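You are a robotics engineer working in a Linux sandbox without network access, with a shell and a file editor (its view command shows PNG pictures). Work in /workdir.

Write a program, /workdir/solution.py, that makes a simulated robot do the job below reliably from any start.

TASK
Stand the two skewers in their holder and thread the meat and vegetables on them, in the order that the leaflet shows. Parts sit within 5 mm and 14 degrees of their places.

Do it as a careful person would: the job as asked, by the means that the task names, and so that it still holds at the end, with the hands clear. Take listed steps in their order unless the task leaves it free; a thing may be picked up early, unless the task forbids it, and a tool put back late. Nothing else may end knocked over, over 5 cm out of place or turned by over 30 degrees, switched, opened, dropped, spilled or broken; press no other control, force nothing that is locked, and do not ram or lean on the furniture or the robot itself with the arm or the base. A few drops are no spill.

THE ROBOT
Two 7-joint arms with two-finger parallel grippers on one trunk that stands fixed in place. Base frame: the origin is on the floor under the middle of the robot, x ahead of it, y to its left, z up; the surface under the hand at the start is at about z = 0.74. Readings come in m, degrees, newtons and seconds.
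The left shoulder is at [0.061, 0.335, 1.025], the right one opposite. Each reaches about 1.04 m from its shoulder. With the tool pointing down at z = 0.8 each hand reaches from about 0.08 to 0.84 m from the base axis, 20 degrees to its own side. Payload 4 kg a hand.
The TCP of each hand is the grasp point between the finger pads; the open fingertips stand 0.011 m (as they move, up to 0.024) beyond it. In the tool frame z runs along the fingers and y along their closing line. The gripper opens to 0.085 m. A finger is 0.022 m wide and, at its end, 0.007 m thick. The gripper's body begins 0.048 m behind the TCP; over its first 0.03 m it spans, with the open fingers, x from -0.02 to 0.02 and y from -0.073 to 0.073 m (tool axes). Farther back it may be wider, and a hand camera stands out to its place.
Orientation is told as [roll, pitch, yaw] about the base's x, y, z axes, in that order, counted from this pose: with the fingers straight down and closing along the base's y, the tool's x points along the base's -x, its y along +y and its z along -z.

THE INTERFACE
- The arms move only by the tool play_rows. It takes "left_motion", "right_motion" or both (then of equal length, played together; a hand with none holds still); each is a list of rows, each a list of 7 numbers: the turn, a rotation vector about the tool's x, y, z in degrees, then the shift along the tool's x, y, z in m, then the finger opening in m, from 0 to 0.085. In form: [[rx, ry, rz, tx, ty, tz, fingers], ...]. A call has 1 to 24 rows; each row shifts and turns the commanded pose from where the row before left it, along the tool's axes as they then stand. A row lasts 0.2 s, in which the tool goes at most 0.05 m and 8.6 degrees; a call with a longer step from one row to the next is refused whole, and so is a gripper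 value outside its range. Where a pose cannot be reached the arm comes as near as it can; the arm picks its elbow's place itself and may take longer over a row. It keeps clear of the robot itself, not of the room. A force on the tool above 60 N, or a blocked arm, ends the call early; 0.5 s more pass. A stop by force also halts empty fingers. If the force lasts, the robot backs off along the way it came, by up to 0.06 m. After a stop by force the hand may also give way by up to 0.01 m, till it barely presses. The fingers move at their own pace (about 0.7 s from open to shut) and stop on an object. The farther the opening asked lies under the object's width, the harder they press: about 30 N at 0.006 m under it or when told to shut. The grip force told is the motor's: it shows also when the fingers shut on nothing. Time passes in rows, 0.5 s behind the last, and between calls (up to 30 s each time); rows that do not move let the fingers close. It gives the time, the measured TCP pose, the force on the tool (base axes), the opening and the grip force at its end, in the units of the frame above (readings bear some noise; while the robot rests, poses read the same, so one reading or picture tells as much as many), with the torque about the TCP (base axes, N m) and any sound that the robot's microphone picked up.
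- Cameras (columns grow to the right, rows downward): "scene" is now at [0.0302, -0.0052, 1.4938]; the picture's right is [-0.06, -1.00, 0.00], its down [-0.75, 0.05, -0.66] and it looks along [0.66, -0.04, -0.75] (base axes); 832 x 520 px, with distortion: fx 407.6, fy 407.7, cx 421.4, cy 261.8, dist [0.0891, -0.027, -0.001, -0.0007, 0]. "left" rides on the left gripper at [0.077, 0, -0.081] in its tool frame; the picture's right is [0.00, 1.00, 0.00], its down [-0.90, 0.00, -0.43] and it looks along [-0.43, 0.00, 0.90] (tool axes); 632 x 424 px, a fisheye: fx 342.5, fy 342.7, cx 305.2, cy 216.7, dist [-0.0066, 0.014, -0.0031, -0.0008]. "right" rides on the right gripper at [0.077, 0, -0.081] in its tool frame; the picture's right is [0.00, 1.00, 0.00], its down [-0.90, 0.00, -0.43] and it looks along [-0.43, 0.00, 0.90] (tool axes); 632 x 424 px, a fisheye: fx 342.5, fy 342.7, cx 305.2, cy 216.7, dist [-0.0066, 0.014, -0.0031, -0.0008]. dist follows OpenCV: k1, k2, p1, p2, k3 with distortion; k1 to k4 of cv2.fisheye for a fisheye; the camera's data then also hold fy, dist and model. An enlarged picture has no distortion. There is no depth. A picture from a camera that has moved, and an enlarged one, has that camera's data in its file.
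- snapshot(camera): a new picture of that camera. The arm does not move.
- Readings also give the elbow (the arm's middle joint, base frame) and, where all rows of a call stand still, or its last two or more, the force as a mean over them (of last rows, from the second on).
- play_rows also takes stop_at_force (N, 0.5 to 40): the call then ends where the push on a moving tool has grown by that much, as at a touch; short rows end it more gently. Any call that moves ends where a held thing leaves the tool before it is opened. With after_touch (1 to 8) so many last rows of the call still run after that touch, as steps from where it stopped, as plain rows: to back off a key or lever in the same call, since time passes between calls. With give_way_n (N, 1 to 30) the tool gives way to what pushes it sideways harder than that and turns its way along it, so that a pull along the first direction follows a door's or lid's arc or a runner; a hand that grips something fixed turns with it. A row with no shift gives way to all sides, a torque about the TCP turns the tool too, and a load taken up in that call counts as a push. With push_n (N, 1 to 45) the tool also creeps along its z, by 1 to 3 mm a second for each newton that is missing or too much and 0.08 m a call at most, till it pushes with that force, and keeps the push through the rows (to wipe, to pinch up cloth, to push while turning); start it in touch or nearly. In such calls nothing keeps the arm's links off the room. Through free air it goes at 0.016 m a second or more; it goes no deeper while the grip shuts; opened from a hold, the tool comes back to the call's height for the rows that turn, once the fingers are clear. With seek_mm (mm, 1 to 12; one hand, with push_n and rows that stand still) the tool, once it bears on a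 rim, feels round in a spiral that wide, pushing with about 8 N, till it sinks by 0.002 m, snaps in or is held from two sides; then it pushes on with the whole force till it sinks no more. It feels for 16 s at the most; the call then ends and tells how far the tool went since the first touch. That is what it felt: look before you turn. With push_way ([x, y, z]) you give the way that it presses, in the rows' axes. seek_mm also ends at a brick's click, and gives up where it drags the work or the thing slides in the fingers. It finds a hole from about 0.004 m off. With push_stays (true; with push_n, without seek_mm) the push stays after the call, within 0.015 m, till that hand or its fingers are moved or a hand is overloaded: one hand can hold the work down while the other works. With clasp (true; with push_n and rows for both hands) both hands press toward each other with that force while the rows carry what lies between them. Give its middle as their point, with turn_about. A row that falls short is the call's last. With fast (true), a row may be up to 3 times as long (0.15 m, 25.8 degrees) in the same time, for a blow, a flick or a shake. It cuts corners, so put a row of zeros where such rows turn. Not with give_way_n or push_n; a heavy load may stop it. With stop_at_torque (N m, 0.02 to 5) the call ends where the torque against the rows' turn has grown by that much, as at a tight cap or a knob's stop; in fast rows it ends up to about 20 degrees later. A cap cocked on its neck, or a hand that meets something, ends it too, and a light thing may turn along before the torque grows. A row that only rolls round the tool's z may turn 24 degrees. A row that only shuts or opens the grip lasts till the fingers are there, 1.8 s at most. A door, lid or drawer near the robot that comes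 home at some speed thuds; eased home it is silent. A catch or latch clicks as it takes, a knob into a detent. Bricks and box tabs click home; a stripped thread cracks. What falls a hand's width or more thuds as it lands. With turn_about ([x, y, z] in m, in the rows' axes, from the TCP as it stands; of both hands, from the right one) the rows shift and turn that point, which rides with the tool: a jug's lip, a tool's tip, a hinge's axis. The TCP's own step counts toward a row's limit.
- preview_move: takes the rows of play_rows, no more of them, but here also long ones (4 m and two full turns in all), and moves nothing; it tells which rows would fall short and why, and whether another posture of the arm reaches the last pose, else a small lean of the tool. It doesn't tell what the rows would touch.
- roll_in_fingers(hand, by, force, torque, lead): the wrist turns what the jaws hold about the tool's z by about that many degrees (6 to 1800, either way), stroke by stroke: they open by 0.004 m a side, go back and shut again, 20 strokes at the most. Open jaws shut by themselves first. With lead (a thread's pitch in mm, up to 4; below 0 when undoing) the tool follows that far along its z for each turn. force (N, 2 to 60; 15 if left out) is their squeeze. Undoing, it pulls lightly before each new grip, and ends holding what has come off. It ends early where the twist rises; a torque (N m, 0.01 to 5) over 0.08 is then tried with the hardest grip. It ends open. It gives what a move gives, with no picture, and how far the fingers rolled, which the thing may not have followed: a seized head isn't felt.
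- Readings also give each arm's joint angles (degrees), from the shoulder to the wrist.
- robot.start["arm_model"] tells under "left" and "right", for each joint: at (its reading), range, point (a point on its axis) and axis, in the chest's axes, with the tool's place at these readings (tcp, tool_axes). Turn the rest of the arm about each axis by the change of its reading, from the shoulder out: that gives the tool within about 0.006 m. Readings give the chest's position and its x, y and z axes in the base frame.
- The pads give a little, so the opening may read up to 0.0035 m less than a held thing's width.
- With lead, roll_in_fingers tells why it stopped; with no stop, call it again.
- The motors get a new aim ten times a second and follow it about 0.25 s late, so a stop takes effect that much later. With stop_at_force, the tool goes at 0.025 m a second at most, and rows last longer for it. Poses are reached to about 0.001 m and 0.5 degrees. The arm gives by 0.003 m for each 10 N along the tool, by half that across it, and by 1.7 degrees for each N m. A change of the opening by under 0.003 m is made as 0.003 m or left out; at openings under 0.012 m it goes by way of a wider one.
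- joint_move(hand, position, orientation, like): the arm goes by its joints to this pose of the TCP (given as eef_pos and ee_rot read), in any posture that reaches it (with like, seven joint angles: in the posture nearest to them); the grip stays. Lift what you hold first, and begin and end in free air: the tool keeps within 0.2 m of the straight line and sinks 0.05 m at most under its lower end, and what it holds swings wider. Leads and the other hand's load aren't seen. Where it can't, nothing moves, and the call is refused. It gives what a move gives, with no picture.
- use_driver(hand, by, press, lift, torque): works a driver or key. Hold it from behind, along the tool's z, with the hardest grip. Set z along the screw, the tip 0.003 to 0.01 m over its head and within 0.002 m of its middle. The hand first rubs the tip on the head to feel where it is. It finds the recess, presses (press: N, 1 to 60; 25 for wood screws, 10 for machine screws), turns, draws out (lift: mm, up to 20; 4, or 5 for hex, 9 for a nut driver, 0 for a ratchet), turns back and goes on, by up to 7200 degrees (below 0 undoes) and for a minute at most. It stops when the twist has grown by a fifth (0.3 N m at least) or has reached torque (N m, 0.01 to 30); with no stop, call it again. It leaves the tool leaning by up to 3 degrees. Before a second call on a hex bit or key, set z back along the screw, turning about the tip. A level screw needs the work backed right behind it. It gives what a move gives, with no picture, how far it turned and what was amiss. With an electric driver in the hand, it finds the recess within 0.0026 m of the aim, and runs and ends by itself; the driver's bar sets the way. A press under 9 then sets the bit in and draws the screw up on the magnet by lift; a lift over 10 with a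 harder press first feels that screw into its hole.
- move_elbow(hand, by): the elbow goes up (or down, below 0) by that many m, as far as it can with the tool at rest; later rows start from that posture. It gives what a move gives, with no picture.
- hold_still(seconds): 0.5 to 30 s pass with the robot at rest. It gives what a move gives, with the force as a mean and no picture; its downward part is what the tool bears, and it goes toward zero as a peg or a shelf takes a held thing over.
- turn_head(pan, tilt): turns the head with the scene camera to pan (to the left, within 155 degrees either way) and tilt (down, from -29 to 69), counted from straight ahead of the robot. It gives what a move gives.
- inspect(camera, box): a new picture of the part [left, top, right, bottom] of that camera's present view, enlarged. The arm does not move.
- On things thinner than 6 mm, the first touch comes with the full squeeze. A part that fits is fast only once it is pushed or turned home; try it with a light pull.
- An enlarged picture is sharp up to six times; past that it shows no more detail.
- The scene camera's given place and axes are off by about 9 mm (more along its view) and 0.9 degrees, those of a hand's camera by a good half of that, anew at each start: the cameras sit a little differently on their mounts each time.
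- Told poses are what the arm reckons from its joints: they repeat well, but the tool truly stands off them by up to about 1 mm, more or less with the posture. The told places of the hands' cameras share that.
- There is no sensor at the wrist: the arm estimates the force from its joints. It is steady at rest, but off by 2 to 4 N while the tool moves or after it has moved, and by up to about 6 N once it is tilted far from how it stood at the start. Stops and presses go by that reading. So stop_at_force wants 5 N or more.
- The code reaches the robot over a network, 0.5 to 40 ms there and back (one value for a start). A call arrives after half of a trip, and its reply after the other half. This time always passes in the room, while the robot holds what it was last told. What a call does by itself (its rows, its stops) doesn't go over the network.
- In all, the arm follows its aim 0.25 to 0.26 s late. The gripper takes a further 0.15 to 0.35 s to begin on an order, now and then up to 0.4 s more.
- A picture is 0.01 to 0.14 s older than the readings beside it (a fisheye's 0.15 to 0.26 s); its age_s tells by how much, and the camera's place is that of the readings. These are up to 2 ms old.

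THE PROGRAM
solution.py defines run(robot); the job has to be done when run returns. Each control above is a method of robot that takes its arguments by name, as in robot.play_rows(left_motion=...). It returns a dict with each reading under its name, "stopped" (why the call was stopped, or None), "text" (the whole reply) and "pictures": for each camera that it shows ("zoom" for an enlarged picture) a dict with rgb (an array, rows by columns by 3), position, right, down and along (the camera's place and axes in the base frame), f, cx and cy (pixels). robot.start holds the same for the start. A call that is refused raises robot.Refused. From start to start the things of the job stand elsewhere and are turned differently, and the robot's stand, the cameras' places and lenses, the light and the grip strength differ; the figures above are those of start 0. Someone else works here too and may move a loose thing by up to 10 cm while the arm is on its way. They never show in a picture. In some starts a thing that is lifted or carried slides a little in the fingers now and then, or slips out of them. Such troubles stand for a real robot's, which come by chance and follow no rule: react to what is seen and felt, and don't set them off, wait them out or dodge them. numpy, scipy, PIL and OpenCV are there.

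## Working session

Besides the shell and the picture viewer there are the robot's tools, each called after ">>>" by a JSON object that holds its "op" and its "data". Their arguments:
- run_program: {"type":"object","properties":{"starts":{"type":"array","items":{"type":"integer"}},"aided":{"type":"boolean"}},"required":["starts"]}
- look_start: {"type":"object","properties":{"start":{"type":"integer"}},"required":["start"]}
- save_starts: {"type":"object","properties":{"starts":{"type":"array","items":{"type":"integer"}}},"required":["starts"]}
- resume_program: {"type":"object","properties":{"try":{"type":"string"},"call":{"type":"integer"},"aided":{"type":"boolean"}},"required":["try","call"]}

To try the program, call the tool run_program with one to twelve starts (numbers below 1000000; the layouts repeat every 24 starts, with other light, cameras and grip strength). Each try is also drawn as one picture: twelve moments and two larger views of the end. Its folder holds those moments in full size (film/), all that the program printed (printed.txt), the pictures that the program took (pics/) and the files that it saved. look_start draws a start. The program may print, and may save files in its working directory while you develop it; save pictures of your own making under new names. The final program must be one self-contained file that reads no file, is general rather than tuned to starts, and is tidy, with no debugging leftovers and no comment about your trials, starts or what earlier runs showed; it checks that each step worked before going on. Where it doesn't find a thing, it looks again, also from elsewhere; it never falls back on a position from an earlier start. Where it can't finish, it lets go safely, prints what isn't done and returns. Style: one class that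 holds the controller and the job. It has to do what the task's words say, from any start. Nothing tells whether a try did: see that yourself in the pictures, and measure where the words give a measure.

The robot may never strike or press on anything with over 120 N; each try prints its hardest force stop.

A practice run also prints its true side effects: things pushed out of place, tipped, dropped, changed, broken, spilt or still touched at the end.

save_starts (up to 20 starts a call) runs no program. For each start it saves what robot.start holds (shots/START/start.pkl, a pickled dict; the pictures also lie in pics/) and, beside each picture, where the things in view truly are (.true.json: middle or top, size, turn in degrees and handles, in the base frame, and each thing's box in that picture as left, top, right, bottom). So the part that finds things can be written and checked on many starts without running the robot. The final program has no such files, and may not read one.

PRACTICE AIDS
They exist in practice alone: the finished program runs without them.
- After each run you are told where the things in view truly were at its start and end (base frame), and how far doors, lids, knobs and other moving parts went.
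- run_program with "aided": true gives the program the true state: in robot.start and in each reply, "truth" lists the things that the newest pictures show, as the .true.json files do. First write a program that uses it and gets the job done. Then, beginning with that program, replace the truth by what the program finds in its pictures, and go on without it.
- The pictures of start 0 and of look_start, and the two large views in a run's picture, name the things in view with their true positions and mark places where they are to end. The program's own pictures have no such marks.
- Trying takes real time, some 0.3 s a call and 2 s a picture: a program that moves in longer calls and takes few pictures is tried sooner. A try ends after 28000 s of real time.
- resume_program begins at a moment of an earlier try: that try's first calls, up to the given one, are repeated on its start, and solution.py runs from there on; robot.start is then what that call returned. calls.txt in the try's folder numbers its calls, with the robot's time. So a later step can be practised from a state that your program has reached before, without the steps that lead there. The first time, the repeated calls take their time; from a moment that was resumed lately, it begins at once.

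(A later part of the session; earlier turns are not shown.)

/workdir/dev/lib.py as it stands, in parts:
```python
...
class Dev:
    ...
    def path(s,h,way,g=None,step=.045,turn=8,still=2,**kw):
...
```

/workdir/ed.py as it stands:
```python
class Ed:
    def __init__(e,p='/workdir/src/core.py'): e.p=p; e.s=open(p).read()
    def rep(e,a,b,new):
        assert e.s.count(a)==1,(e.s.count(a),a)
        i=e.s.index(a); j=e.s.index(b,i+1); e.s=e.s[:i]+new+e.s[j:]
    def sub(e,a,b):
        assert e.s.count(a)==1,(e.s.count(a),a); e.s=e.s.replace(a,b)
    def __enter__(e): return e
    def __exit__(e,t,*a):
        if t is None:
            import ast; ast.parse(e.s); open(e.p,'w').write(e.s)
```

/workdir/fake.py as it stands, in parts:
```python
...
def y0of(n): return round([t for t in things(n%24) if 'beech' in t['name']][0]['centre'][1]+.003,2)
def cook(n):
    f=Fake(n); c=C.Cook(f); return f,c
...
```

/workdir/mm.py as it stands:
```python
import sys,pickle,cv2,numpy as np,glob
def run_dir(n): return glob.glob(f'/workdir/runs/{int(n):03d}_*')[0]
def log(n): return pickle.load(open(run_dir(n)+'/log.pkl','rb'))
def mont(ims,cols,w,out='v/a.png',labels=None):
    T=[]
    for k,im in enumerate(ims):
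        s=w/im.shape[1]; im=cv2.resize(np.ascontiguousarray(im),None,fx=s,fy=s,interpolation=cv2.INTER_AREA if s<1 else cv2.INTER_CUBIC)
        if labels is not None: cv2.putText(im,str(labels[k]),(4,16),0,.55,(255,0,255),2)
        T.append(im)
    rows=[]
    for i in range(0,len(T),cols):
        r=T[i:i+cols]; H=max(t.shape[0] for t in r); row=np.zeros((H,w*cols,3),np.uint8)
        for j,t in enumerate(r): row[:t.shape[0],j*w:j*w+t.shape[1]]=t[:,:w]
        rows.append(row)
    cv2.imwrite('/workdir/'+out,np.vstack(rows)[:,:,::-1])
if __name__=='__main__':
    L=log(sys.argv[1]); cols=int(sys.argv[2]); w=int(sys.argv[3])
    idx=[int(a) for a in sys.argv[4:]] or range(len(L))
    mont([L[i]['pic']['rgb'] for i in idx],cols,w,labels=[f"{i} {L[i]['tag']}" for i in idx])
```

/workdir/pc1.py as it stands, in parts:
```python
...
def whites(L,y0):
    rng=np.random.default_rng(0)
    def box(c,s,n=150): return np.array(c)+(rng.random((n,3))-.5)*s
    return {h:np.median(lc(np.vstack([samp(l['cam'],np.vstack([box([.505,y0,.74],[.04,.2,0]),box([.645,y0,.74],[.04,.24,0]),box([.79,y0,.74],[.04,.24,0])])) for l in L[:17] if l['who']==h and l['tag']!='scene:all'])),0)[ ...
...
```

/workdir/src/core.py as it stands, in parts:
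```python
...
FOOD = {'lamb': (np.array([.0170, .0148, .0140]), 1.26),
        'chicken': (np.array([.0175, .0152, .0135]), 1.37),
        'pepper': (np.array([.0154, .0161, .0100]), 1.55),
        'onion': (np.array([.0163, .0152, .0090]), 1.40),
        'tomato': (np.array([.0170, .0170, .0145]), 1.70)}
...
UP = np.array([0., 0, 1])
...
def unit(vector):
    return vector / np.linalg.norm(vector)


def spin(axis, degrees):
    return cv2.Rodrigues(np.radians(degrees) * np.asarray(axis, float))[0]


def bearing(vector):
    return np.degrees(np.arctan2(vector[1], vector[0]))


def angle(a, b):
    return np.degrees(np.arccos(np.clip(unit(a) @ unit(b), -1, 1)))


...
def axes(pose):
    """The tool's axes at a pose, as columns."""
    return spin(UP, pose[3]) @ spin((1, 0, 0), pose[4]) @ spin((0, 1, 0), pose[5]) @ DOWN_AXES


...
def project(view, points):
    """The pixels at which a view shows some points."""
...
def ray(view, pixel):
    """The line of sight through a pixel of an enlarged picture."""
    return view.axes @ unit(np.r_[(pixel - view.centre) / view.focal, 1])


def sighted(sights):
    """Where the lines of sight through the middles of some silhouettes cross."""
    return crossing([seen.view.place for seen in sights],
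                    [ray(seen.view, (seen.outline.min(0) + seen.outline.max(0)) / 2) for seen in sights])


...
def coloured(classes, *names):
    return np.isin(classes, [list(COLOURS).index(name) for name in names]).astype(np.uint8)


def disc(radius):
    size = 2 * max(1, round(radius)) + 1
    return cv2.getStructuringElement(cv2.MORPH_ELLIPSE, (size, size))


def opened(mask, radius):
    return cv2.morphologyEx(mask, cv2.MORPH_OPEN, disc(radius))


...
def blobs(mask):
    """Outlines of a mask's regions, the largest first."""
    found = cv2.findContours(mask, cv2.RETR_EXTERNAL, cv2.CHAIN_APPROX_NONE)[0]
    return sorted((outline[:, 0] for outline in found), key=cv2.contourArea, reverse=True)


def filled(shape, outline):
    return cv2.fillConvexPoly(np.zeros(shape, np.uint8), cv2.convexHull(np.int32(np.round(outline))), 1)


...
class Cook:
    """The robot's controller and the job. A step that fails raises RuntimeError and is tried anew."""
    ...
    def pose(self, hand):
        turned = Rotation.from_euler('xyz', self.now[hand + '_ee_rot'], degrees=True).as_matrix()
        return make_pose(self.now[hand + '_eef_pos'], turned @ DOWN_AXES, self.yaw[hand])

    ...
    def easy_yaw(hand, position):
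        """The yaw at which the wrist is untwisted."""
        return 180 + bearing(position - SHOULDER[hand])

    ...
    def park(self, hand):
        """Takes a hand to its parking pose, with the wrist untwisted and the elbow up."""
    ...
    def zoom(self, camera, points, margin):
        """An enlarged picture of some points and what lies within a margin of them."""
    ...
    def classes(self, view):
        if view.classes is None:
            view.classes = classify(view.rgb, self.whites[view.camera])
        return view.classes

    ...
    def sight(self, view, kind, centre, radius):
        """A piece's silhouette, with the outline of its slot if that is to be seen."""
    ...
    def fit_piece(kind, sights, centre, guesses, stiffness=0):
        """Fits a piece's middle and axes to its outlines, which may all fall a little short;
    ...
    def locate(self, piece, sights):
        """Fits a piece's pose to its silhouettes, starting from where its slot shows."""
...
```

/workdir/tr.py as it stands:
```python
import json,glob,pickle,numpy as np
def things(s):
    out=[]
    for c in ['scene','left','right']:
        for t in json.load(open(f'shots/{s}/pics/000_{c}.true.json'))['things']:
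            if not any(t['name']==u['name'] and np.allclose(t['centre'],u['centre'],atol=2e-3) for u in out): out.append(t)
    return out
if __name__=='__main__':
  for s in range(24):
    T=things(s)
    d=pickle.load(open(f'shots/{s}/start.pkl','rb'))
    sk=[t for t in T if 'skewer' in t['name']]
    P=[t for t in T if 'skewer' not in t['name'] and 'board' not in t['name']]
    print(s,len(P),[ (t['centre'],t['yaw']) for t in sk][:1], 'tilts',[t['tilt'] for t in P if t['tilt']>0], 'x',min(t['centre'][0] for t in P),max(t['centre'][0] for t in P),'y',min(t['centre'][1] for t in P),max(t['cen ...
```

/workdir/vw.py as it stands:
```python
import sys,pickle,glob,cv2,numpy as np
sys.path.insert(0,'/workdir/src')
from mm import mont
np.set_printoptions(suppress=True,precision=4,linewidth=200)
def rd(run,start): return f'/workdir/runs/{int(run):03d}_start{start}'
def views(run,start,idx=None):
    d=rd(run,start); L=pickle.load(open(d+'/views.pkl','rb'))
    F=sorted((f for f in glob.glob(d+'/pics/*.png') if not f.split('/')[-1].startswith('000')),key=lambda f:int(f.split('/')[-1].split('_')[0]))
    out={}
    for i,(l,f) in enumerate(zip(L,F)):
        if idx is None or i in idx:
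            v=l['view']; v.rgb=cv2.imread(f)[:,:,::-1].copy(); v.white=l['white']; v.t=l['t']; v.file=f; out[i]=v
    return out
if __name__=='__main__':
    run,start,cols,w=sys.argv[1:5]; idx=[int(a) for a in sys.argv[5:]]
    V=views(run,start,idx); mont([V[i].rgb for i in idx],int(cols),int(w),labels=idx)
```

View /workdir/runs/037_start89/film.png

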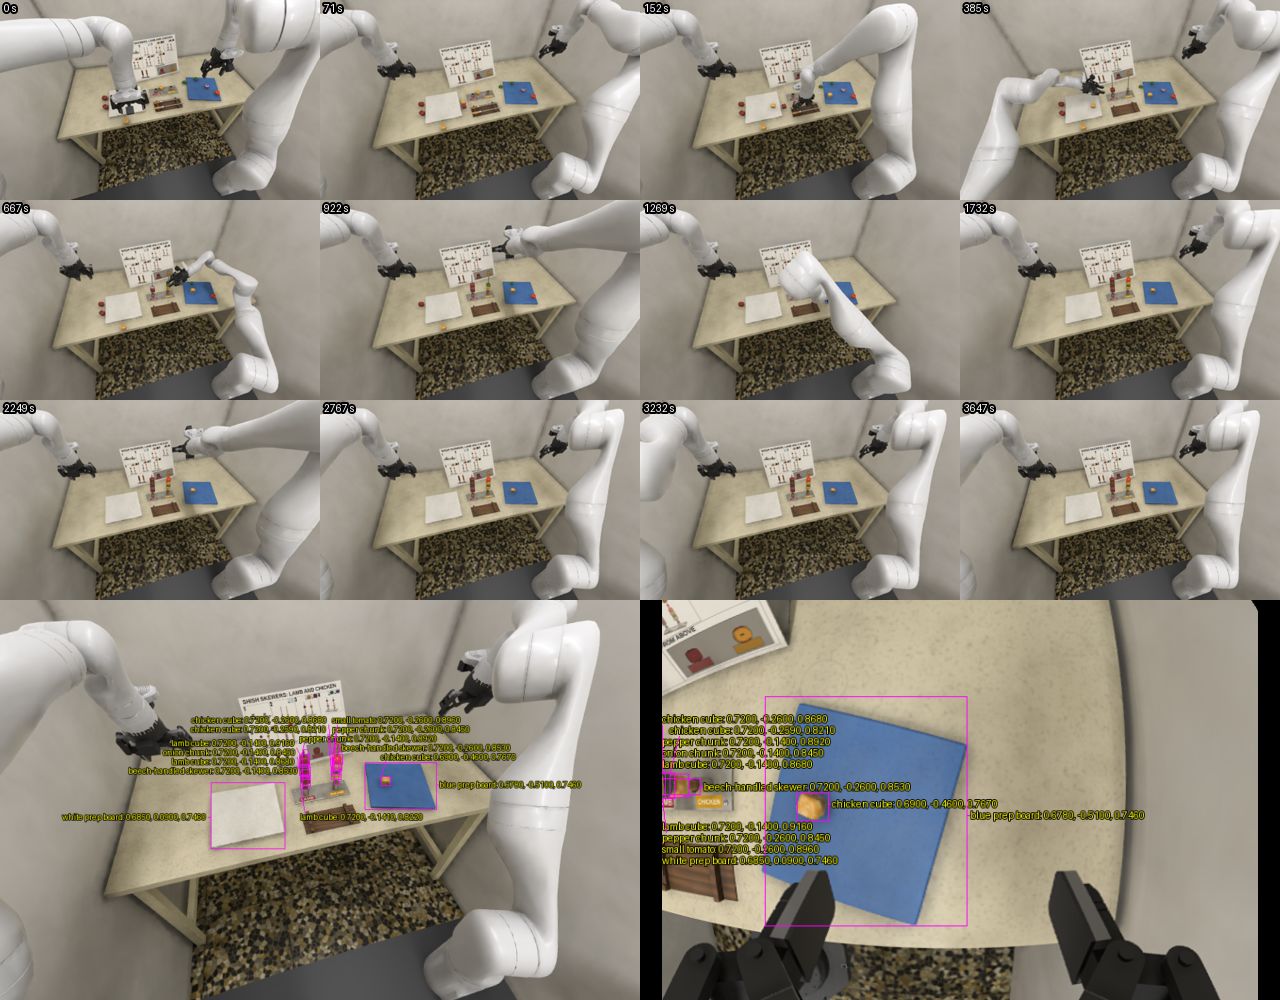

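```bash
cd /workdir; cat > up.py <<'E'
"""Pictures of an unaided run (no devwrap): pics(run,start) -> list of views with told cameras."""
from vw import *
import json,core as C
from types import SimpleNamespace as NS
def pics(run,start):
    out=[]
    for f in sorted(glob.glob(rd(run,start)+'/pics/*.png'),key=lambda f:int(f.split('/')[-1].split('_')[0])):
        try: j=json.load(open(f[:-3]+'json'))
        except Exception: continue
        out.append(NS(file=f,call=int(f.split('/')[-1].split('_')[0]),place=np.array(j['position']),axes=np.array([j['right'],j['down'],j['along']]).T,model=j.get('model'),dist=np.array(j.get('dist',())),focal=np.array([j['f'],j.get('fy',j['f'])]),centre=np.array([j['cx'],j['cy']]),classes=None,rgb=None))
    return out
def load(v): v.rgb=cv2.imread(v.file)[:,:,::-1].copy(); return v
E
python - <<'E'
from up import *
P=pics(37,89); T=np.array([.69,-.46,.767]); sel=[]
for v in P:
    if v.place[2]<1.3 and 'zoom' in v.file:
        px=C.project(v,T)
        if np.abs(px-316).max()<130: sel.append(v)
print(len(sel),[v.call for v in sel])
S=[load(v) for v in sel[:24]]
mont([v.rgb[110:520,110:520] for v in S],8,230,labels=['%d e%.0f b%.0f'%(v.call,90-C.angle(v.place-T,C.UP),C.bearing(v.place-T)) for v in S])
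E
```

```text
169 [548, 550, 552, 556, 559, 561, 570, 573, 580, 583, 585, 587, 593, 595, 612, 614, 635, 637, 639, 644, 652, 656, 675, 677, 743, 745, 747, 750, 753, 756, 758, 764, 766, 773, 775, 779, 782, 787, 789, 791, 798, 800, 805, 807, 809, 813, 816, 818, 825, 827, 1074, 1076, 1078, 1082, 1091, 1093, 1111, 1114, 1138, 1140, 1142, 1144, 1149, 1155, 1160, 1180, 1183, 1208, 1210, 1217, 1226, 1228, 1248, 1251, 1274, 1276, 1278, 1280, 1283, 1302, 1304, 1308, 1330, 1332, 1336, 1339, 1344, 1351, 1354, 1374, 1376, 1395, 1397, 1399, 1401, 1403, 1418, 1420, 1442, 1445, 1447, 1449, 1451, 1474, 1477, 1500, 1502, 1504, 1514, 1517, 1537, 1539, 1558, 1560, 1562, 1566, 1574, 1577, 1596, 1615, 1617, 1622, 1625, 1631, 1637, 1639, 1659, 1662, 1681, 1683, 1690, 1697, 1702, 1718, 1722, 1744, 1746, 1748, 1750, 1753, 1773, 1775, 1796, 1798, 1805, 1813, 1815, 1832, 1835, 1856, 1858, 1863, 1867, 1887, 1890, 1913, 1916, 1923, 1930, 1933, 1949, 1951, 1973, 1976, 1982, 1990, 1992, 2013, 2015]
```

View /workdir/v/a.png

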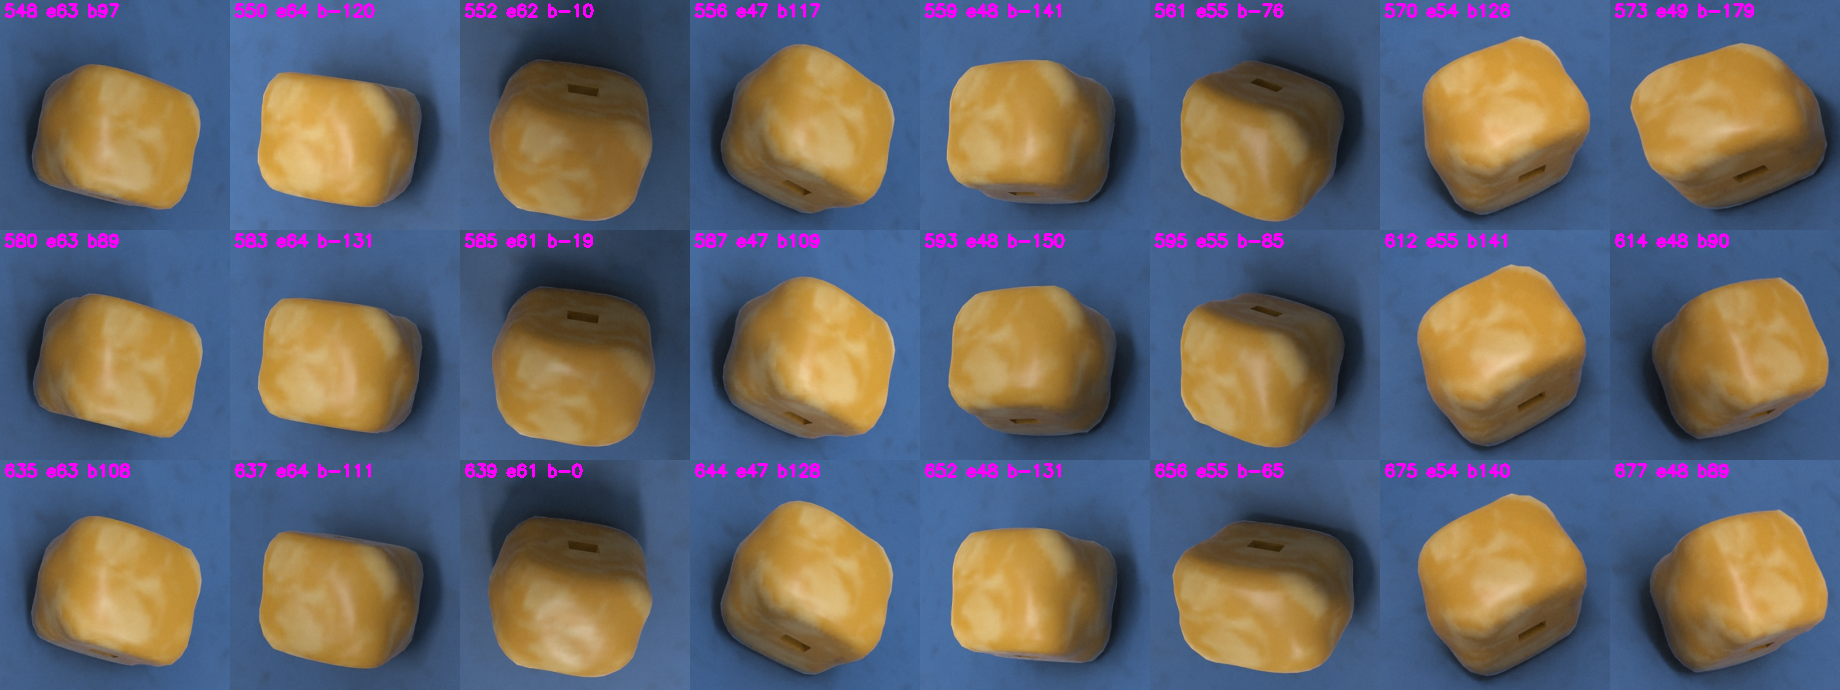

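```bash
cd /workdir; cat > t33.py <<'E'
from up import *
from fake import cook
f,c=cook(89)
P=pics(37,89); T=np.array([.69,-.46,.767])
S=[load(v) for v in P if v.call in (548,552,556,561,570,573,585,587,595,612,639,644)]
ims=[]
for v in S:
    v.camera='right'; 
    # white from the board is unknown here: use a typical one
    c.whites['right']=np.array([0.,0.])
    seen=c.sight(v,'chicken',T,.031); mm=seen.scale/1000
    light=cv2.GaussianBlur(v.rgb.max(2),(0,0),.8); shade=light/(cv2.medianBlur(light,2*min(int(5*mm),120)+1)+1.)
    inside=cv2.erode(C.filled(light.shape,seen.outline),C.disc(.7*mm))
    r=[]
    for th in (.66,.72,.78,.84):
        b=[o for o in C.blobs(C.opened((shade<th)&inside,.25*mm))]
        r.append([(round(cv2.contourArea(o)/mm**2,1),round(float(np.percentile(shade[C.filled(light.shape,o)>0],25)),2),round(cv2.contourArea(o)/(C.filled(light.shape,o).sum()),2)) for o in b[:2] if cv2.contourArea(o)/mm**2>2])
    print(v.call,seen.slot is not None,r)
    ims.append(np.dstack([np.clip((shade-.5)*400,0,255).astype(np.uint8)]*3)[110:520,110:520])
mont(ims,6,230,labels=[v.call for v in S])
E
python t33.py | sed 's/np.float64//g'
```

```text
548 False [[], [], [], []]
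552 False [[], [((7.9), 0.65, (0.69))], [((10.5), 0.65, (0.82))], [((11.8), 0.65, (0.84))]]
556 False [[], [], [], [((3.8), 0.72, (0.61))]]
561 False [[((2.2), 0.55, (0.78))], [((5.7), 0.62, (0.69))], [((7.5), 0.63, (0.76)), ((4.7), 0.73, (0.81))], [((9.6), 0.74, (0.86)), ((9.2), 0.64, (0.81))]]
570 False [[], [], [((2.8), 0.67, (0.61))], [((4.6), 0.7, (0.69))]]
573 False [[((2.1), 0.57, (0.7))], [((4.8), 0.59, (0.7))], [((6.4), 0.6, (0.74))], [((8.1), 0.61, (0.77))]]
585 False [[((2.2), 0.62, (0.72))], [((9.2), 0.65, (0.75))], [((11.7), 0.65, (0.84))], [((12.8), 0.65, (0.85))]]
587 False [[], [], [], [((2.0), 0.61, (0.68))]]
595 False [[], [], [], [((4.6), 0.74, (0.79))]]
612 False [[], [], [((4.2), 0.65, (0.67))], [((5.7), 0.67, (0.74))]]
639 False [[], [((5.2), 0.66, (0.63))], [((9.1), 0.68, (0.79))], [((10.9), 0.68, (0.84)), ((2.0), 0.8, (0.77))]]
644 False [[], [], [((2.2), 0.6, (0.76))], [((5.4), 0.73, (0.66))]]
```

View /workdir/v/a.png

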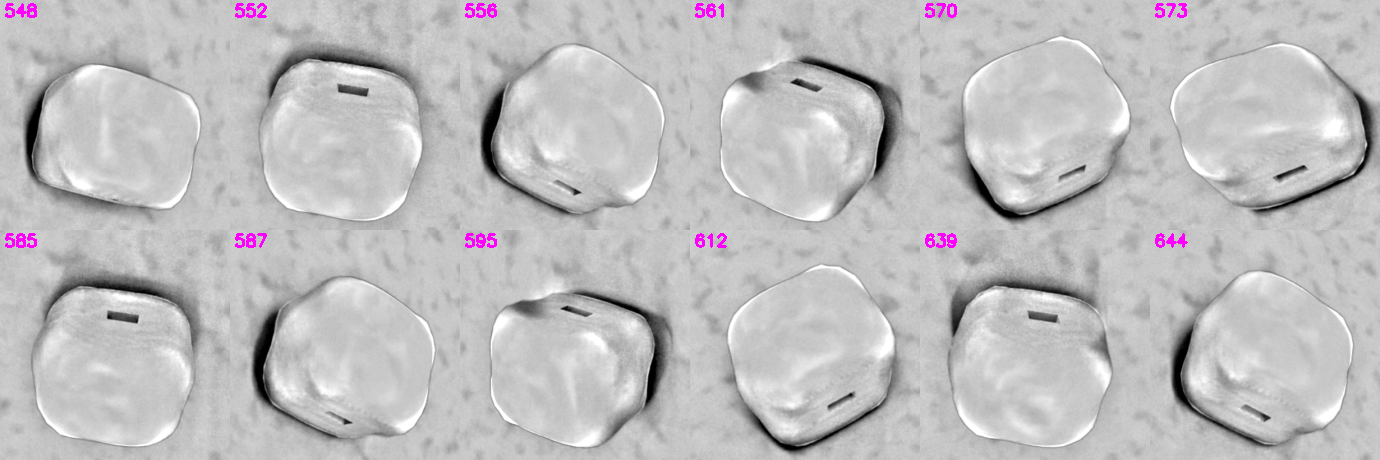

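```bash
cd /workdir; cat > t34.py <<'E'
from vw import *
import re,os,core as C
from fake import cook
from types import SimpleNamespace as NS
f,c=cook(0)
def cases():
    for d in sorted(glob.glob('runs/*/out.txt')):
        m=re.match(r'runs/(\d+)_start(\d+)/',d)
        if not m or not os.path.exists(d.replace('out.txt','views.pkl')): continue
        L=open(d).read().split('\n')
        for i,l in enumerate(L):
            if '> examine {' in l:
                p=[]
                for x in L[i+1:i+120]:
                    if x.startswith('   pic'): p.append(int(x.split()[1]))
                    if 'TRUE' in x:
                        t=re.search(r'kind=(\w+) centre=\[([^\]]*)\].* tilt=(\d+) .*TRUE \[([^\]]*)\].*yaw (\S+) tilt (\d+)',x)
                        if t and 35<int(t[6])<145: yield int(m[1]),int(m[2]),t[1],np.array(t[2].split(),float)/1e3,int(t[3]),np.array(t[4].split(','),float),int(t[6]),p
                        break
                    if 'TROUBLE' in x or ' > ' in x and 'untwist' not in x: break
if __name__=='__main__':
    for run,n,kind,ce,tilt,T,tt,p in cases():
        V=views(run,n,p)
        try:
            S=[]
            for v in V.values(): c.whites[v.camera]=v.white; v.classes=None; S.append(c.sight(v,kind,ce,.031))
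            a=NS(kind=kind,centre=ce.copy()); c.locate(a,S)
            for s in S: s.slot=None
            G=[C.spin(C.UP,x)@C.spin((1,0,0),90)@C.spin(C.UP,y) for x in (0,45,90,135) for y in (0,90)]
            m,A=c.fit_piece(kind,S,C.sighted(S),G)
            print(run,n,kind,len(p),'tilt',tt,'hole err %.0f'%min(C.angle(A[:,2],a.axes[:,2]),C.angle(-A[:,2],a.axes[:,2])),((m-T)*1e3).round(1))
        except Exception as e: print(run,n,kind,e)
E
python t34.py
```

```text
12 1 pepper 2 tilt 42 hole err 1 [-0.5 -0.2  0.5]
12 4 chicken 2 tilt 97 hole err 0 [-0.4  0.1 -0.5]
12 7 chicken max() iterable argument is empty
17 17 chicken 4 tilt 96 hole err 3 [-0.4 -0.3 -1.5]
17 17 chicken 4 tilt 96 hole err 5 [ 0.1 -0.3 -2.8]
17 17 chicken 4 tilt 96 hole err 0 [-0.4 -0.2 -1.1]
17 17 chicken 4 tilt 96 hole err 3 [-0.4 -0.6 -2.1]
17 17 chicken 4 tilt 96 hole err 1 [-0.2 -0.4 -2.5]
17 17 lamb 2 tilt 92 hole err 89 [-0.4 -0.6 -0.7]
17 17 lamb 2 tilt 92 hole err 89 [-0.1 -0.8 -0.5]
17 17 lamb 2 tilt 92 hole err 89 [-0.4 -0.7 -1.4]
17 17 chicken 4 tilt 96 hole err 3 [ 0.3 -1.3 -1.4]
17 18 chicken max() iterable argument is empty
17 2 pepper 2 tilt 40 hole err 2 [-1.4  0.   1. ]
17 21 lamb 2 tilt 92 hole err 1 [-0.8  0.3  0.8]
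17 4 chicken 2 tilt 97 hole err 1 [-0.7  0.2 -0.8]
17 4 chicken 2 tilt 97 hole err 89 [-0.5 -0.2 -0.5]
17 6 lamb 2 tilt 89 hole err 5 [-0.7  0.4 -0.9]
18 1 pepper 2 tilt 42 hole err 2 [-0.   0.3  0.5]
18 19 lamb 3 tilt 89 hole err 3 [-0.  -0.2  1.6]
18 19 lamb 2 tilt 89 hole err 1 [-0.2 -0.7  0.4]
18 20 pepper 2 tilt 44 hole err 2 [-0.5 -0.1 -0.7]
18 23 lamb 2 tilt 89 hole err 1 [-0.1 -0.8 -0.8]
18 7 tomato 2 tilt 134 hole err 8 [-1.3 -0.2 -1.2]
18 7 tomato 2 tilt 143 hole err 77 [-1.2  0.3  0.8]
20 25 pepper 2 tilt 42 hole err 1 [ 0.  -0.1  0.4]
20 26 pepper 2 tilt 40 hole err 2 [-1.  -0.3  0.2]
20 28 chicken 2 tilt 97 hole err 2 [-0.2  0.3 -0.2]
20 28 chicken 3 tilt 97 hole err 83 [ 1.6 -0.7 -3.5]
20 28 chicken 8 tilt 89 hole err 1 [-0.6  0.1  0.3]
20 28 chicken 4 tilt 87 hole err 1 [0.  0.  0.5]
20 31 tomato 2 tilt 134 hole err 8 [-0.4 -0.5  0.8]
20 41 chicken 4 tilt 96 hole err 2 [-0.1  0.7 -1.8]
20 41 chicken 2 tilt 87 hole err 88 [-0.2 -0.  -0.2]
20 41 lamb 2 tilt 92 hole err 1 [0.2 0.4 0. ]
20 47 lamb 2 tilt 89 hole err 1 [-0.6  0.2 -1.4]
21 34 onion 3 tilt 91 hole err 2 [-0.2 -0.6  1.2]
21 38 lamb 2 tilt 91 hole err 89 [-1.  -0.4 -0.2]
21 38 lamb 2 tilt 91 hole err 90 [-0.2 -1.   0.3]
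21 42 chicken 5 tilt 96 hole err 1 [ 0.1 -0.9 -0.7]
21 44 pepper 2 tilt 44 hole err 5 [-0.9  0.9  0.2]
21 52 chicken 2 tilt 97 hole err 1 [-0.6  0.3 -0.5]
21 65 lamb 2 tilt 92 hole err 90 [ 0.1  0.2 -0.1]
21 65 chicken 4 tilt 96 hole err 2 [ 0.3  0.2 -0.4]
21 65 lamb 2 tilt 92 hole err 90 [ 0.5 -0.2  0.6]
36 49 pepper 2 tilt 42 hole err 1 [-1.1 -0.5  1.2]
36 49 tomato 2 tilt 73 hole err 4 [-1.2 -0.   1.8]
36 49 tomato 2 tilt 73 hole err 4 [-1.3  0.   1.5]
36 49 tomato 3 tilt 73 hole err 3 [-1.4  0.1  1.5]
36 50 pepper 2 tilt 40 hole err 1 [-1.6 -0.5  0.6]
36 55 tomato 2 tilt 134 hole err 8 [-0.1 -0.8  0.1]
```

```bash
cd /workdir; cat > t35.py <<'E'
from vw import *
import re,os,core as C
from fake import cook
from types import SimpleNamespace as NS
f,c=cook(0)
def cases(pat):
    for d in sorted(glob.glob(pat)):
        m=re.match(r'runs/(\d+)_start(\d+)/',d)
        if not m or not os.path.exists(d.replace('out.txt','views.pkl')): continue
        L=open(d).read().split('\n')
        for i,l in enumerate(L):
            if '> examine {' in l:
                p=[]
                for x in L[i+1:i+120]:
                    if x.startswith('   pic'): p.append(int(x.split()[1]))
                    if 'TRUE' in x:
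                        t=re.search(r'kind=(\w+) centre=\[([^\]]*)\].* tilt=(\d+) .*TRUE \[([^\]]*)\].*yaw (\S+) tilt (\d+)',x)
                        if t: yield int(m[1]),int(m[2]),t[1],np.array(t[2].split(),float)/1e3,int(t[6]),p
                        break
                    if 'TROUBLE' in x or ' > ' in x and 'untwist' not in x: break
def blobs(v,seen,centre,limit):
    mm=seen.scale/1000
    light=cv2.GaussianBlur(v.rgb.max(2),(0,0),.8); shade=light/(cv2.medianBlur(light,2*min(int(5*mm),120)+1)+1.)
    through=C.coloured(c.classes(v),'table','plain','blue')&(shade<.95)
    dark=((shade<limit)|through)&cv2.erode(C.filled(light.shape,seen.outline),C.disc(.7*mm))
    for o in C.blobs(C.opened(dark,.25*mm)):
        area=cv2.contourArea(o)/mm**2
        if 4<area<42 and max(cv2.minAreaRect(o)[1])<10*mm:
            hull=C.filled(light.shape,o)>0
            s=min(area,15)*(area*mm**2/hull.sum())**3*(limit-np.percentile(shade[hull],25))
            yield s/(1+(np.linalg.norm(o.mean(0)-C.project(v,centre))/(20*mm))**4),o,mm
R=[]
allc=[x for x in cases('runs/0[123]*/out.txt') if 35<x[4]<145]+[x for x in cases('runs/036*/out.txt') if not 35<x[4]<145][::2]
for run,n,kind,ce,tt,p in allc:
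    V=views(run,n,p); S=[]
    try:
        for v in V.values(): c.whites[v.camera]=v.white; v.classes=None; S.append(c.sight(v,kind,ce,.031))
        a=NS(kind=kind,centre=ce.copy()); c.locate(a,S)
    except Exception as e: continue
    for s in S:
        v=s.view; sg=np.sign((v.place-a.centre)@a.axes[:,2]); px=C.project(v,a.centre+sg*a.axes[:,2]*C.FOOD[kind][0][2]); graze=90-C.angle(v.place-a.centre,sg*a.axes[:,2])
        row=dict(run=run,n=n,kind=kind,tt=tt,graze=graze,file=v.file)
        for lim in (.66,.74,.8,.84):
            B=list(blobs(v,s,ce,lim)); row[lim]=(max([b[0] for b in B if np.linalg.norm(b[1].mean(0)-px)<3.5*b[2]],default=0),max([b[0] for b in B if np.linalg.norm(b[1].mean(0)-px)>=3.5*b[2]],default=0))
        R.append(row)
pickle.dump(R,open('v/slots.pkl','wb'))
for kind in C.FOOD:
    for lim in (.66,.74,.8,.84):
        r=[x for x in R if x['kind']==kind]; side=[x for x in r if 35<x['tt']<145 and x['graze']>15]
        F=np.sort([x[lim][1] for x in r])[::-1]
        print(kind,lim,'side seen %d/%d'%(sum(x[lim][0]>.6 for x in side),len(side)),'false>.6: %d/%d'%((F>.6).sum(),len(r)),F[:4].round(2))
E
time python t35.py
```

```text
lamb 0.66 side seen 18/22 false>.6: 0/87 [0.53 0.51 0.35 0.23]
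lamb 0.74 side seen 21/22 false>.6: 1/87 [0.88 0.58 0.4  0.24]
lamb 0.8 side seen 22/22 false>.6: 3/87 [1.19 0.77 0.65 0.6 ]
lamb 0.84 side seen 22/22 false>.6: 5/87 [1.27 0.9  0.9  0.87]
chicken 0.66 side seen 18/47 false>.6: 0/148 [0.55 0.54 0.41 0.31]
chicken 0.74 side seen 26/47 false>.6: 2/148 [0.75 0.63 0.5  0.49]
chicken 0.8 side seen 37/47 false>.6: 5/148 [0.93 0.79 0.78 0.68]
chicken 0.84 side seen 37/47 false>.6: 5/148 [1.27 1.07 1.05 0.84]
pepper 0.66 side seen 18/18 false>.6: 0/62 [0 0 0 0]
pepper 0.74 side seen 18/18 false>.6: 0/62 [0.11 0.08 0.08 0.07]
pepper 0.8 side seen 18/18 false>.6: 0/62 [0.27 0.26 0.25 0.19]
pepper 0.84 side seen 18/18 false>.6: 0/62 [0.49 0.47 0.44 0.35]
onion 0.66 side seen 1/2 false>.6: 0/27 [0.11 0.1  0.09 0.07]
onion 0.74 side seen 2/2 false>.6: 0/27 [0.31 0.27 0.23 0.21]
onion 0.8 side seen 2/2 false>.6: 0/27 [0.3  0.29 0.28 0.27]
onion 0.84 side seen 2/2 false>.6: 0/27 [0.37 0.37 0.28 0.26]
tomato 0.66 side seen 7/12 false>.6: 0/37 [0 0 0 0]
tomato 0.74 side seen 8/12 false>.6: 0/37 [0 0 0 0]
tomato 0.8 side seen 8/12 false>.6: 0/37 [0 0 0 0]
tomato 0.84 side seen 9/12 false>.6: 0/37 [0 0 0 0]
real	1m15.403s
user	1m13.775s
sys	0m2.546s
```

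```bash
cd /workdir; python - <<'E'
from ed import Ed
with Ed() as e:
    e.sub('''    def sight(self, view, kind, centre, radius):
        """A piece's silhouette, with the outline of its slot if that is to be seen."""
''','''    def sight(self, view, kind, centre, radius, dim=.66):
        """A piece's silhouette, with the outline of its slot if that is to be seen. The slot is at
        most so dim, measured against what lies round it."""
''')
    e.sub("dark = ((shade < .66) | through)","dark = ((shade < dim) | through)")
    e.sub("** 3 * (.66 - np.percentile(shade[hull], 25))","** 3 * (dim - np.percentile(shade[hull], 25))")
    e.sub('''        """Looks at a piece from two sides or more, till its slot shows, and fits its pose."""
''','''        """Looks at a piece from two sides or more, till its slot shows, and fits its pose. A slot that
        the first views miss lies in a shaded side, where it is fainter."""
''')
    e.sub('''                sights.append(self.sight(self.zoom(hand, piece.centre, .04), piece.kind, piece.centre, .031))
                if len(sights) > 1 and any(seen.slot is not None for seen in sights):
                    return self.locate(piece, sights)
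            self.park(hand)
        raise RuntimeError('the slot of the %s is not to be seen' % piece.kind)
''','''                view = self.zoom(hand, piece.centre, .04)
                sights.append(self.sight(view, piece.kind, piece.centre, .031, .8 if len(sights) > 1 else .66))
                if len(sights) > (1 if any(seen.slot is not None for seen in sights) else 5):
                    return self.locate(piece, sights)
            self.park(hand)
        if len(sights) < 2:
            raise RuntimeError('there is no way to look at the %s' % piece.kind)
        return self.locate(piece, sights)
''')
    e.rep('''    def locate(self, piece, sights):''','''        sights = [self.sight(s.view, piece.kind, centre, .023)''','''    def locate(self, piece, sights):
        """Fits a piece's pose to its silhouettes, starting from where its slot shows, or else with the
        piece on its side."""
        depth = FOOD[piece.kind][0][2]
        centre, turns = sighted(sights), [spin(UP, turn) for turn in (0, 45, 90, 135)]
        holes = [turn[:, 0] for turn in turns]
        best = max((s for s in sights if s.slot is not None), key=lambda s: cv2.contourArea(s.slot), default=None)
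        if best:
            line = ray(best.view, best.slot.mean(0))
            aside = best.view.place + line * ((centre - best.view.place) @ line) - centre
            holes = [unit(aside - line * np.sqrt(max(depth ** 2 - aside @ aside, (depth / 5) ** 2)))]
        guesses = [Rotation.align_vectors([hole], [UP])[0].as_matrix() @ turn for hole, turn in product(holes, turns)]
        centre, turned = self.fit_piece(piece.kind, sights, centre, guesses)
''')
E
sed -n '/def examine(/,/def set_pose/p' src/core.py; awk 'length>120{print NR": "length}' src/core.py
cat > t36.py <<'E'
from t34 import *
import time
for run,n,kind,ce,tilt,T,tt,p in cases():
    if len(p)<3: continue
    V=views(run,n,p); S=[]; out=[]
    for v in V.values(): c.whites[v.camera]=v.white; v.classes=None
    ref=NS(kind=kind,centre=ce.copy()); c.locate(ref,[c.sight(v,kind,ce,.031) for v in V.values()])
    for v in V.values():
        S.append(c.sight(v,kind,ce,.031,.8 if len(S)>1 else .66))
        if len(S)>(1 if any(s.slot is not None for s in S) else 5): break
    t=time.time(); a=NS(kind=kind,centre=ce.copy()); c.locate(a,S)
    print(run,n,kind,len(p),'->',len(S),any(s.slot is not None for s in S),'true tilt',tt,'fit %.0f'%C.angle(a.axes[:,2],C.UP),'hole err %.0f'%min(C.angle(ref.axes[:,2],a.axes[:,2]),C.angle(-ref.axes[:,2],a.axes[:,2])),((a.centre-T)*1e3).round(1),'%.1fs'%(time.time()-t))
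E
python t36.py
```

```text
    def examine(self, piece):
        """Looks at a piece from two sides or more, till its slot shows, and fits its pose. A slot that
        the first views miss lies in a shaded side, where it is fainter."""
        hands = sorted(SIDE, key=lambda hand: -SIDE[hand] * (piece.centre[1] - self.holder[1]))
        sights = []
        for hand in hands:
            turned = spin(UP, self.easy_yaw(hand, piece.centre) - 180 + self.random.normal(0, 20) * bool(self.failures))
            offsets = [turned @ (x, y, .17) for x, y in ((-.03, .08), (-.03, -.08), (-.13, 0), (.09, 0), (-.1, .12),
                                                         (-.1, -.12), (.05, .11), (.05, -.11))]
            for _ in self.viewpoints(hand, piece.centre, offsets):
                view = self.zoom(hand, piece.centre, .04)
                sights.append(self.sight(view, piece.kind, piece.centre, .031, .8 if len(sights) > 1 else .66))
                if len(sights) > (1 if any(seen.slot is not None for seen in sights) else 5):
                    return self.locate(piece, sights)
            self.park(hand)
        if len(sights) < 2:
            raise RuntimeError('there is no way to look at the %s' % piece.kind)
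        return self.locate(piece, sights)

    def locate(self, piece, sights):
        """Fits a piece's pose to its silhouettes, starting from where its slot shows, or else with the
        piece on its side."""
        depth = FOOD[piece.kind][0][2]
        centre, turns = sighted(sights), [spin(UP, turn) for turn in (0, 45, 90, 135)]
        holes = [turn[:, 0] for turn in turns]
        best = max((s for s in sights if s.slot is not None), key=lambda s: cv2.contourArea(s.slot), default=None)
        if best:
            line = ray(best.view, best.slot.mean(0))
            aside = best.view.place + line * ((centre - best.view.place) @ line) - centre
            holes = [unit(aside - line * np.sqrt(max(depth ** 2 - aside @ aside, (depth / 5) ** 2)))]
        guesses = [Rotation.align_vectors([hole], [UP])[0].as_matrix() @ turn for hole, turn in product(holes, turns)]
        centre, turned = self.fit_piece(piece.kind, sights, centre, guesses)
        sights = [self.sight(s.view, piece.kind, centre, .023) for s in sights]
        centre, turned = self.fit_piece(piece.kind, sights, centre, [turned])
        if np.linalg.norm(centre - piece.centre) > .025:
            raise RuntimeError('the %s has moved' % piece.kind)
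        self.set_pose(piece, centre, turned)

    def set_pose(self, piece, centre, turned):
12 7 chicken 6 -> 3 True true tilt 97 fit 79 hole err 6 [-1.  -0.4 -1.6] 0.1s
17 17 chicken 4 -> 3 True true tilt 96 fit 89 hole err 6 [-0.4 -0.5 -0.4] 0.1s
17 17 chicken 4 -> 3 True true tilt 96 fit 89 hole err 3 [-0.  -0.2 -2. ] 0.2s
17 17 chicken 4 -> 3 True true tilt 96 fit 88 hole err 5 [-0.8 -0.1  0.3] 0.2s
17 17 chicken 4 -> 3 True true tilt 96 fit 84 hole err 2 [-0.5 -0.5 -2.1] 0.2s
17 17 chicken 4 -> 3 True true tilt 96 fit 85 hole err 1 [-0.1 -0.5 -2.2] 0.1s
17 17 chicken 4 -> 3 True true tilt 96 fit 88 hole err 3 [ 0.1 -1.3 -1.2] 0.2s
17 18 chicken 4 -> 3 True true tilt 96 fit 84 hole err 2 [ 0.1 -1.1 -0.3] 0.1s
18 19 lamb 3 -> 3 True true tilt 89 fit 89 hole err 0 [-0.  -0.2  1.4] 0.1s
20 28 chicken 3 -> 3 True true tilt 97 fit 90 hole err 84 [ 1.8 -0.8 -4.1] 0.2s
20 28 chicken 8 -> 3 True true tilt 89 fit 88 hole err 2 [-0.   0.3 -0.1] 0.2s
20 28 chicken 4 -> 4 True true tilt 87 fit 88 hole err 0 [-0.  -0.3  0.9] 0.2s
20 41 chicken 4 -> 3 True true tilt 96 fit 86 hole err 3 [ 0.   0.7 -1.7] 0.2s
21 34 onion 3 -> 3 True true tilt 91 fit 89 hole err 0 [-0.5 -1.3 -0. ] 0.2s
21 42 chicken 5 -> 3 True true tilt 96 fit 84 hole err 0 [ 0.2 -1.2 -0. ] 0.1s
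21 65 chicken 4 -> 3 True true tilt 96 fit 87 hole err 1 [ 0.2  0.2 -0.4] 0.2s
36 49 tomato 3 -> 3 True true tilt 73 fit 76 hole err 0 [-1.4  0.1  1.5] 0.1s
```

```bash
cd /workdir; cat > t37.py <<'E'
from t34 import *
for run,n,kind,ce,tilt,T,tt,p in cases():
    if (run,n,len(p))!=(20,28,3): continue
    V=views(run,n,p); ims=[]
    for v in V.values():
        c.whites[v.camera]=v.white; v.classes=None; im=v.rgb.copy()
        for lim,col in ((.66,(255,0,0)),(.8,(0,255,0))):
            s=c.sight(v,kind,ce,.031,lim)
            if s.slot is not None: cv2.polylines(im,[s.slot],True,col,2)
        cv2.polylines(im,[s.outline],True,(0,0,255),1); ims.append(im)
    print(ce,tilt,T); mont(ims,3,400)
E
python t37.py
```

```text
[ 0.592 -0.101  0.751] 84 [ 0.59  -0.101  0.758]
```

View /workdir/v/a.png

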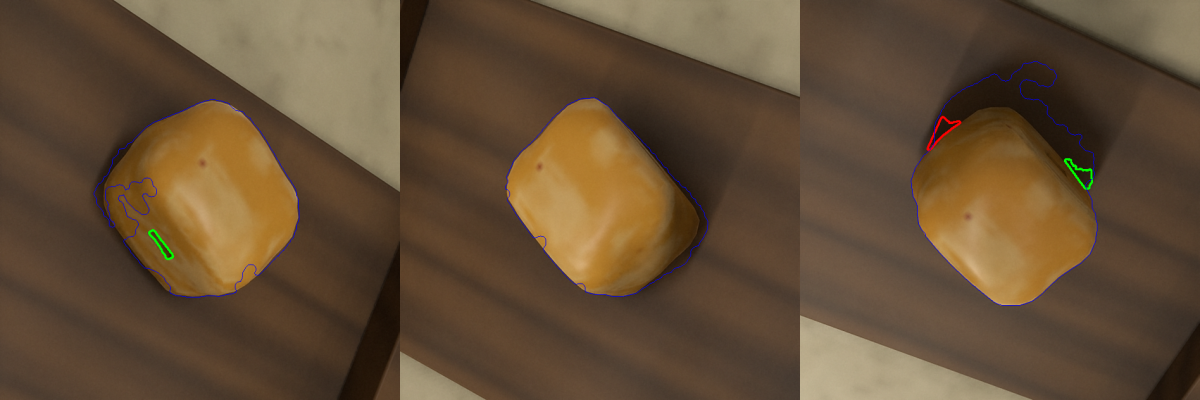

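```bash
cd /workdir; python - <<'E'
from ed import Ed
with Ed() as e:
    e.sub('''        """Looks at a piece from two sides or more, till its slot shows, and fits its pose. A slot that
        the first views miss lies in a shaded side, where it is fainter."""
''','''        """Looks at a piece from two sides or more, till its slot shows, and fits its pose. In a shaded
        side the slot is faint."""
''')
    e.sub('''        sights = []
        for hand in hands:
            turned = spin(UP, self.easy_yaw(hand, piece.centre)''','''        views = []
        for hand in hands:
            turned = spin(UP, self.easy_yaw(hand, piece.centre)''')
    e.rep('''                view = self.zoom(hand, piece.centre, .04)
''','''    def locate(self, piece, sights):''','''                views.append(self.zoom(hand, piece.centre, .04))
                for dim in (.66, .8):
                    sights = [self.sight(view, piece.kind, piece.centre, .031, dim) for view in views]
                    if len(views) > (1 if any(seen.slot is not None for seen in sights) else 5):
                        return self.locate(piece, sights)
            self.park(hand)
        if len(views) < 2:
            raise RuntimeError('there is no way to look at the %s' % piece.kind)
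        return self.locate(piece, sights)

''')
E
cat > t38.py <<'E'
exec(open('t35.py').read().split('def blobs')[0])
allc=[x for x in cases('runs/0[23]*/out.txt') if 35<x[4]<145 or (abs(x[3][1]-__import__('fake').y0of(x[1]))<.1 and x[3][0]<.64)]+[x for x in cases('runs/036*/out.txt') if not 35<x[4]<145][::2]
sil=C.Cook.silhouette; R={}
for k,(run,n,kind,ce,tt,p) in enumerate(allc):
    V=list(views(run,n,p).values())
    for v in V: c.whites[v.camera]=v.white; v.classes=None
    for dark in (0,.25,.33):
        C.Cook.silhouette=lambda s,v,col,pts,r: sil(s,v,col,pts,r,dark)
        a=NS(kind=kind,centre=ce.copy()); S=None
        try:
            for m in range(2,len(V)+1):
                for dim in (.66,.8):
                    S=[c.sight(v,kind,ce,.031,dim) for v in V[:m]]
                    if any(s.slot is not None for s in S): break
                else: continue
                break
            c.set_pose=lambda p,ce,A: vars(p).update(centre=ce,axes=A); c.locate(a,S)
            R[k,dark]=(a.centre,C.angle(a.axes[:,2],C.UP)-min(tt,180-tt),len(S))
        except Exception as e: print(run,n,kind,dark,e); R[k,dark]=(ce*np.nan,np.nan,0)
    d=[np.linalg.norm(R[k,x][0]-R[k,0][0])*1e3 for x in (.25,.33)]
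    if not max(d)<.5 or max(abs(R[k,x][1]) for x in (0,.25,.33))>9: print(run,n,kind,tt,ce,[(np.round((R[k,x][0]-ce)*1e3,1).tolist(),round(float(R[k,x][1])),R[k,x][2]) for x in (0,.25,.33)])
print(len(allc))
for x in (0,.25,.33): print(x,np.nanmean([abs(R[k,x][1]) for k in range(len(allc))]))
E
time python t38.py
```

```text
20 28 chicken 97 [ 0.592 -0.101  0.751] [([-1.0, -0.3, 4.9], 3, 2), ([-1.3, -0.4, 8.1], -15, 2), ([-1.4, -0.4, 8.2], -15, 2)]
179
0 1.064802746266669
0.25 1.1295674387101853
0.33 1.0955547225609592
real	2m4.990s
user	2m2.257s
sys	0m3.356s
```

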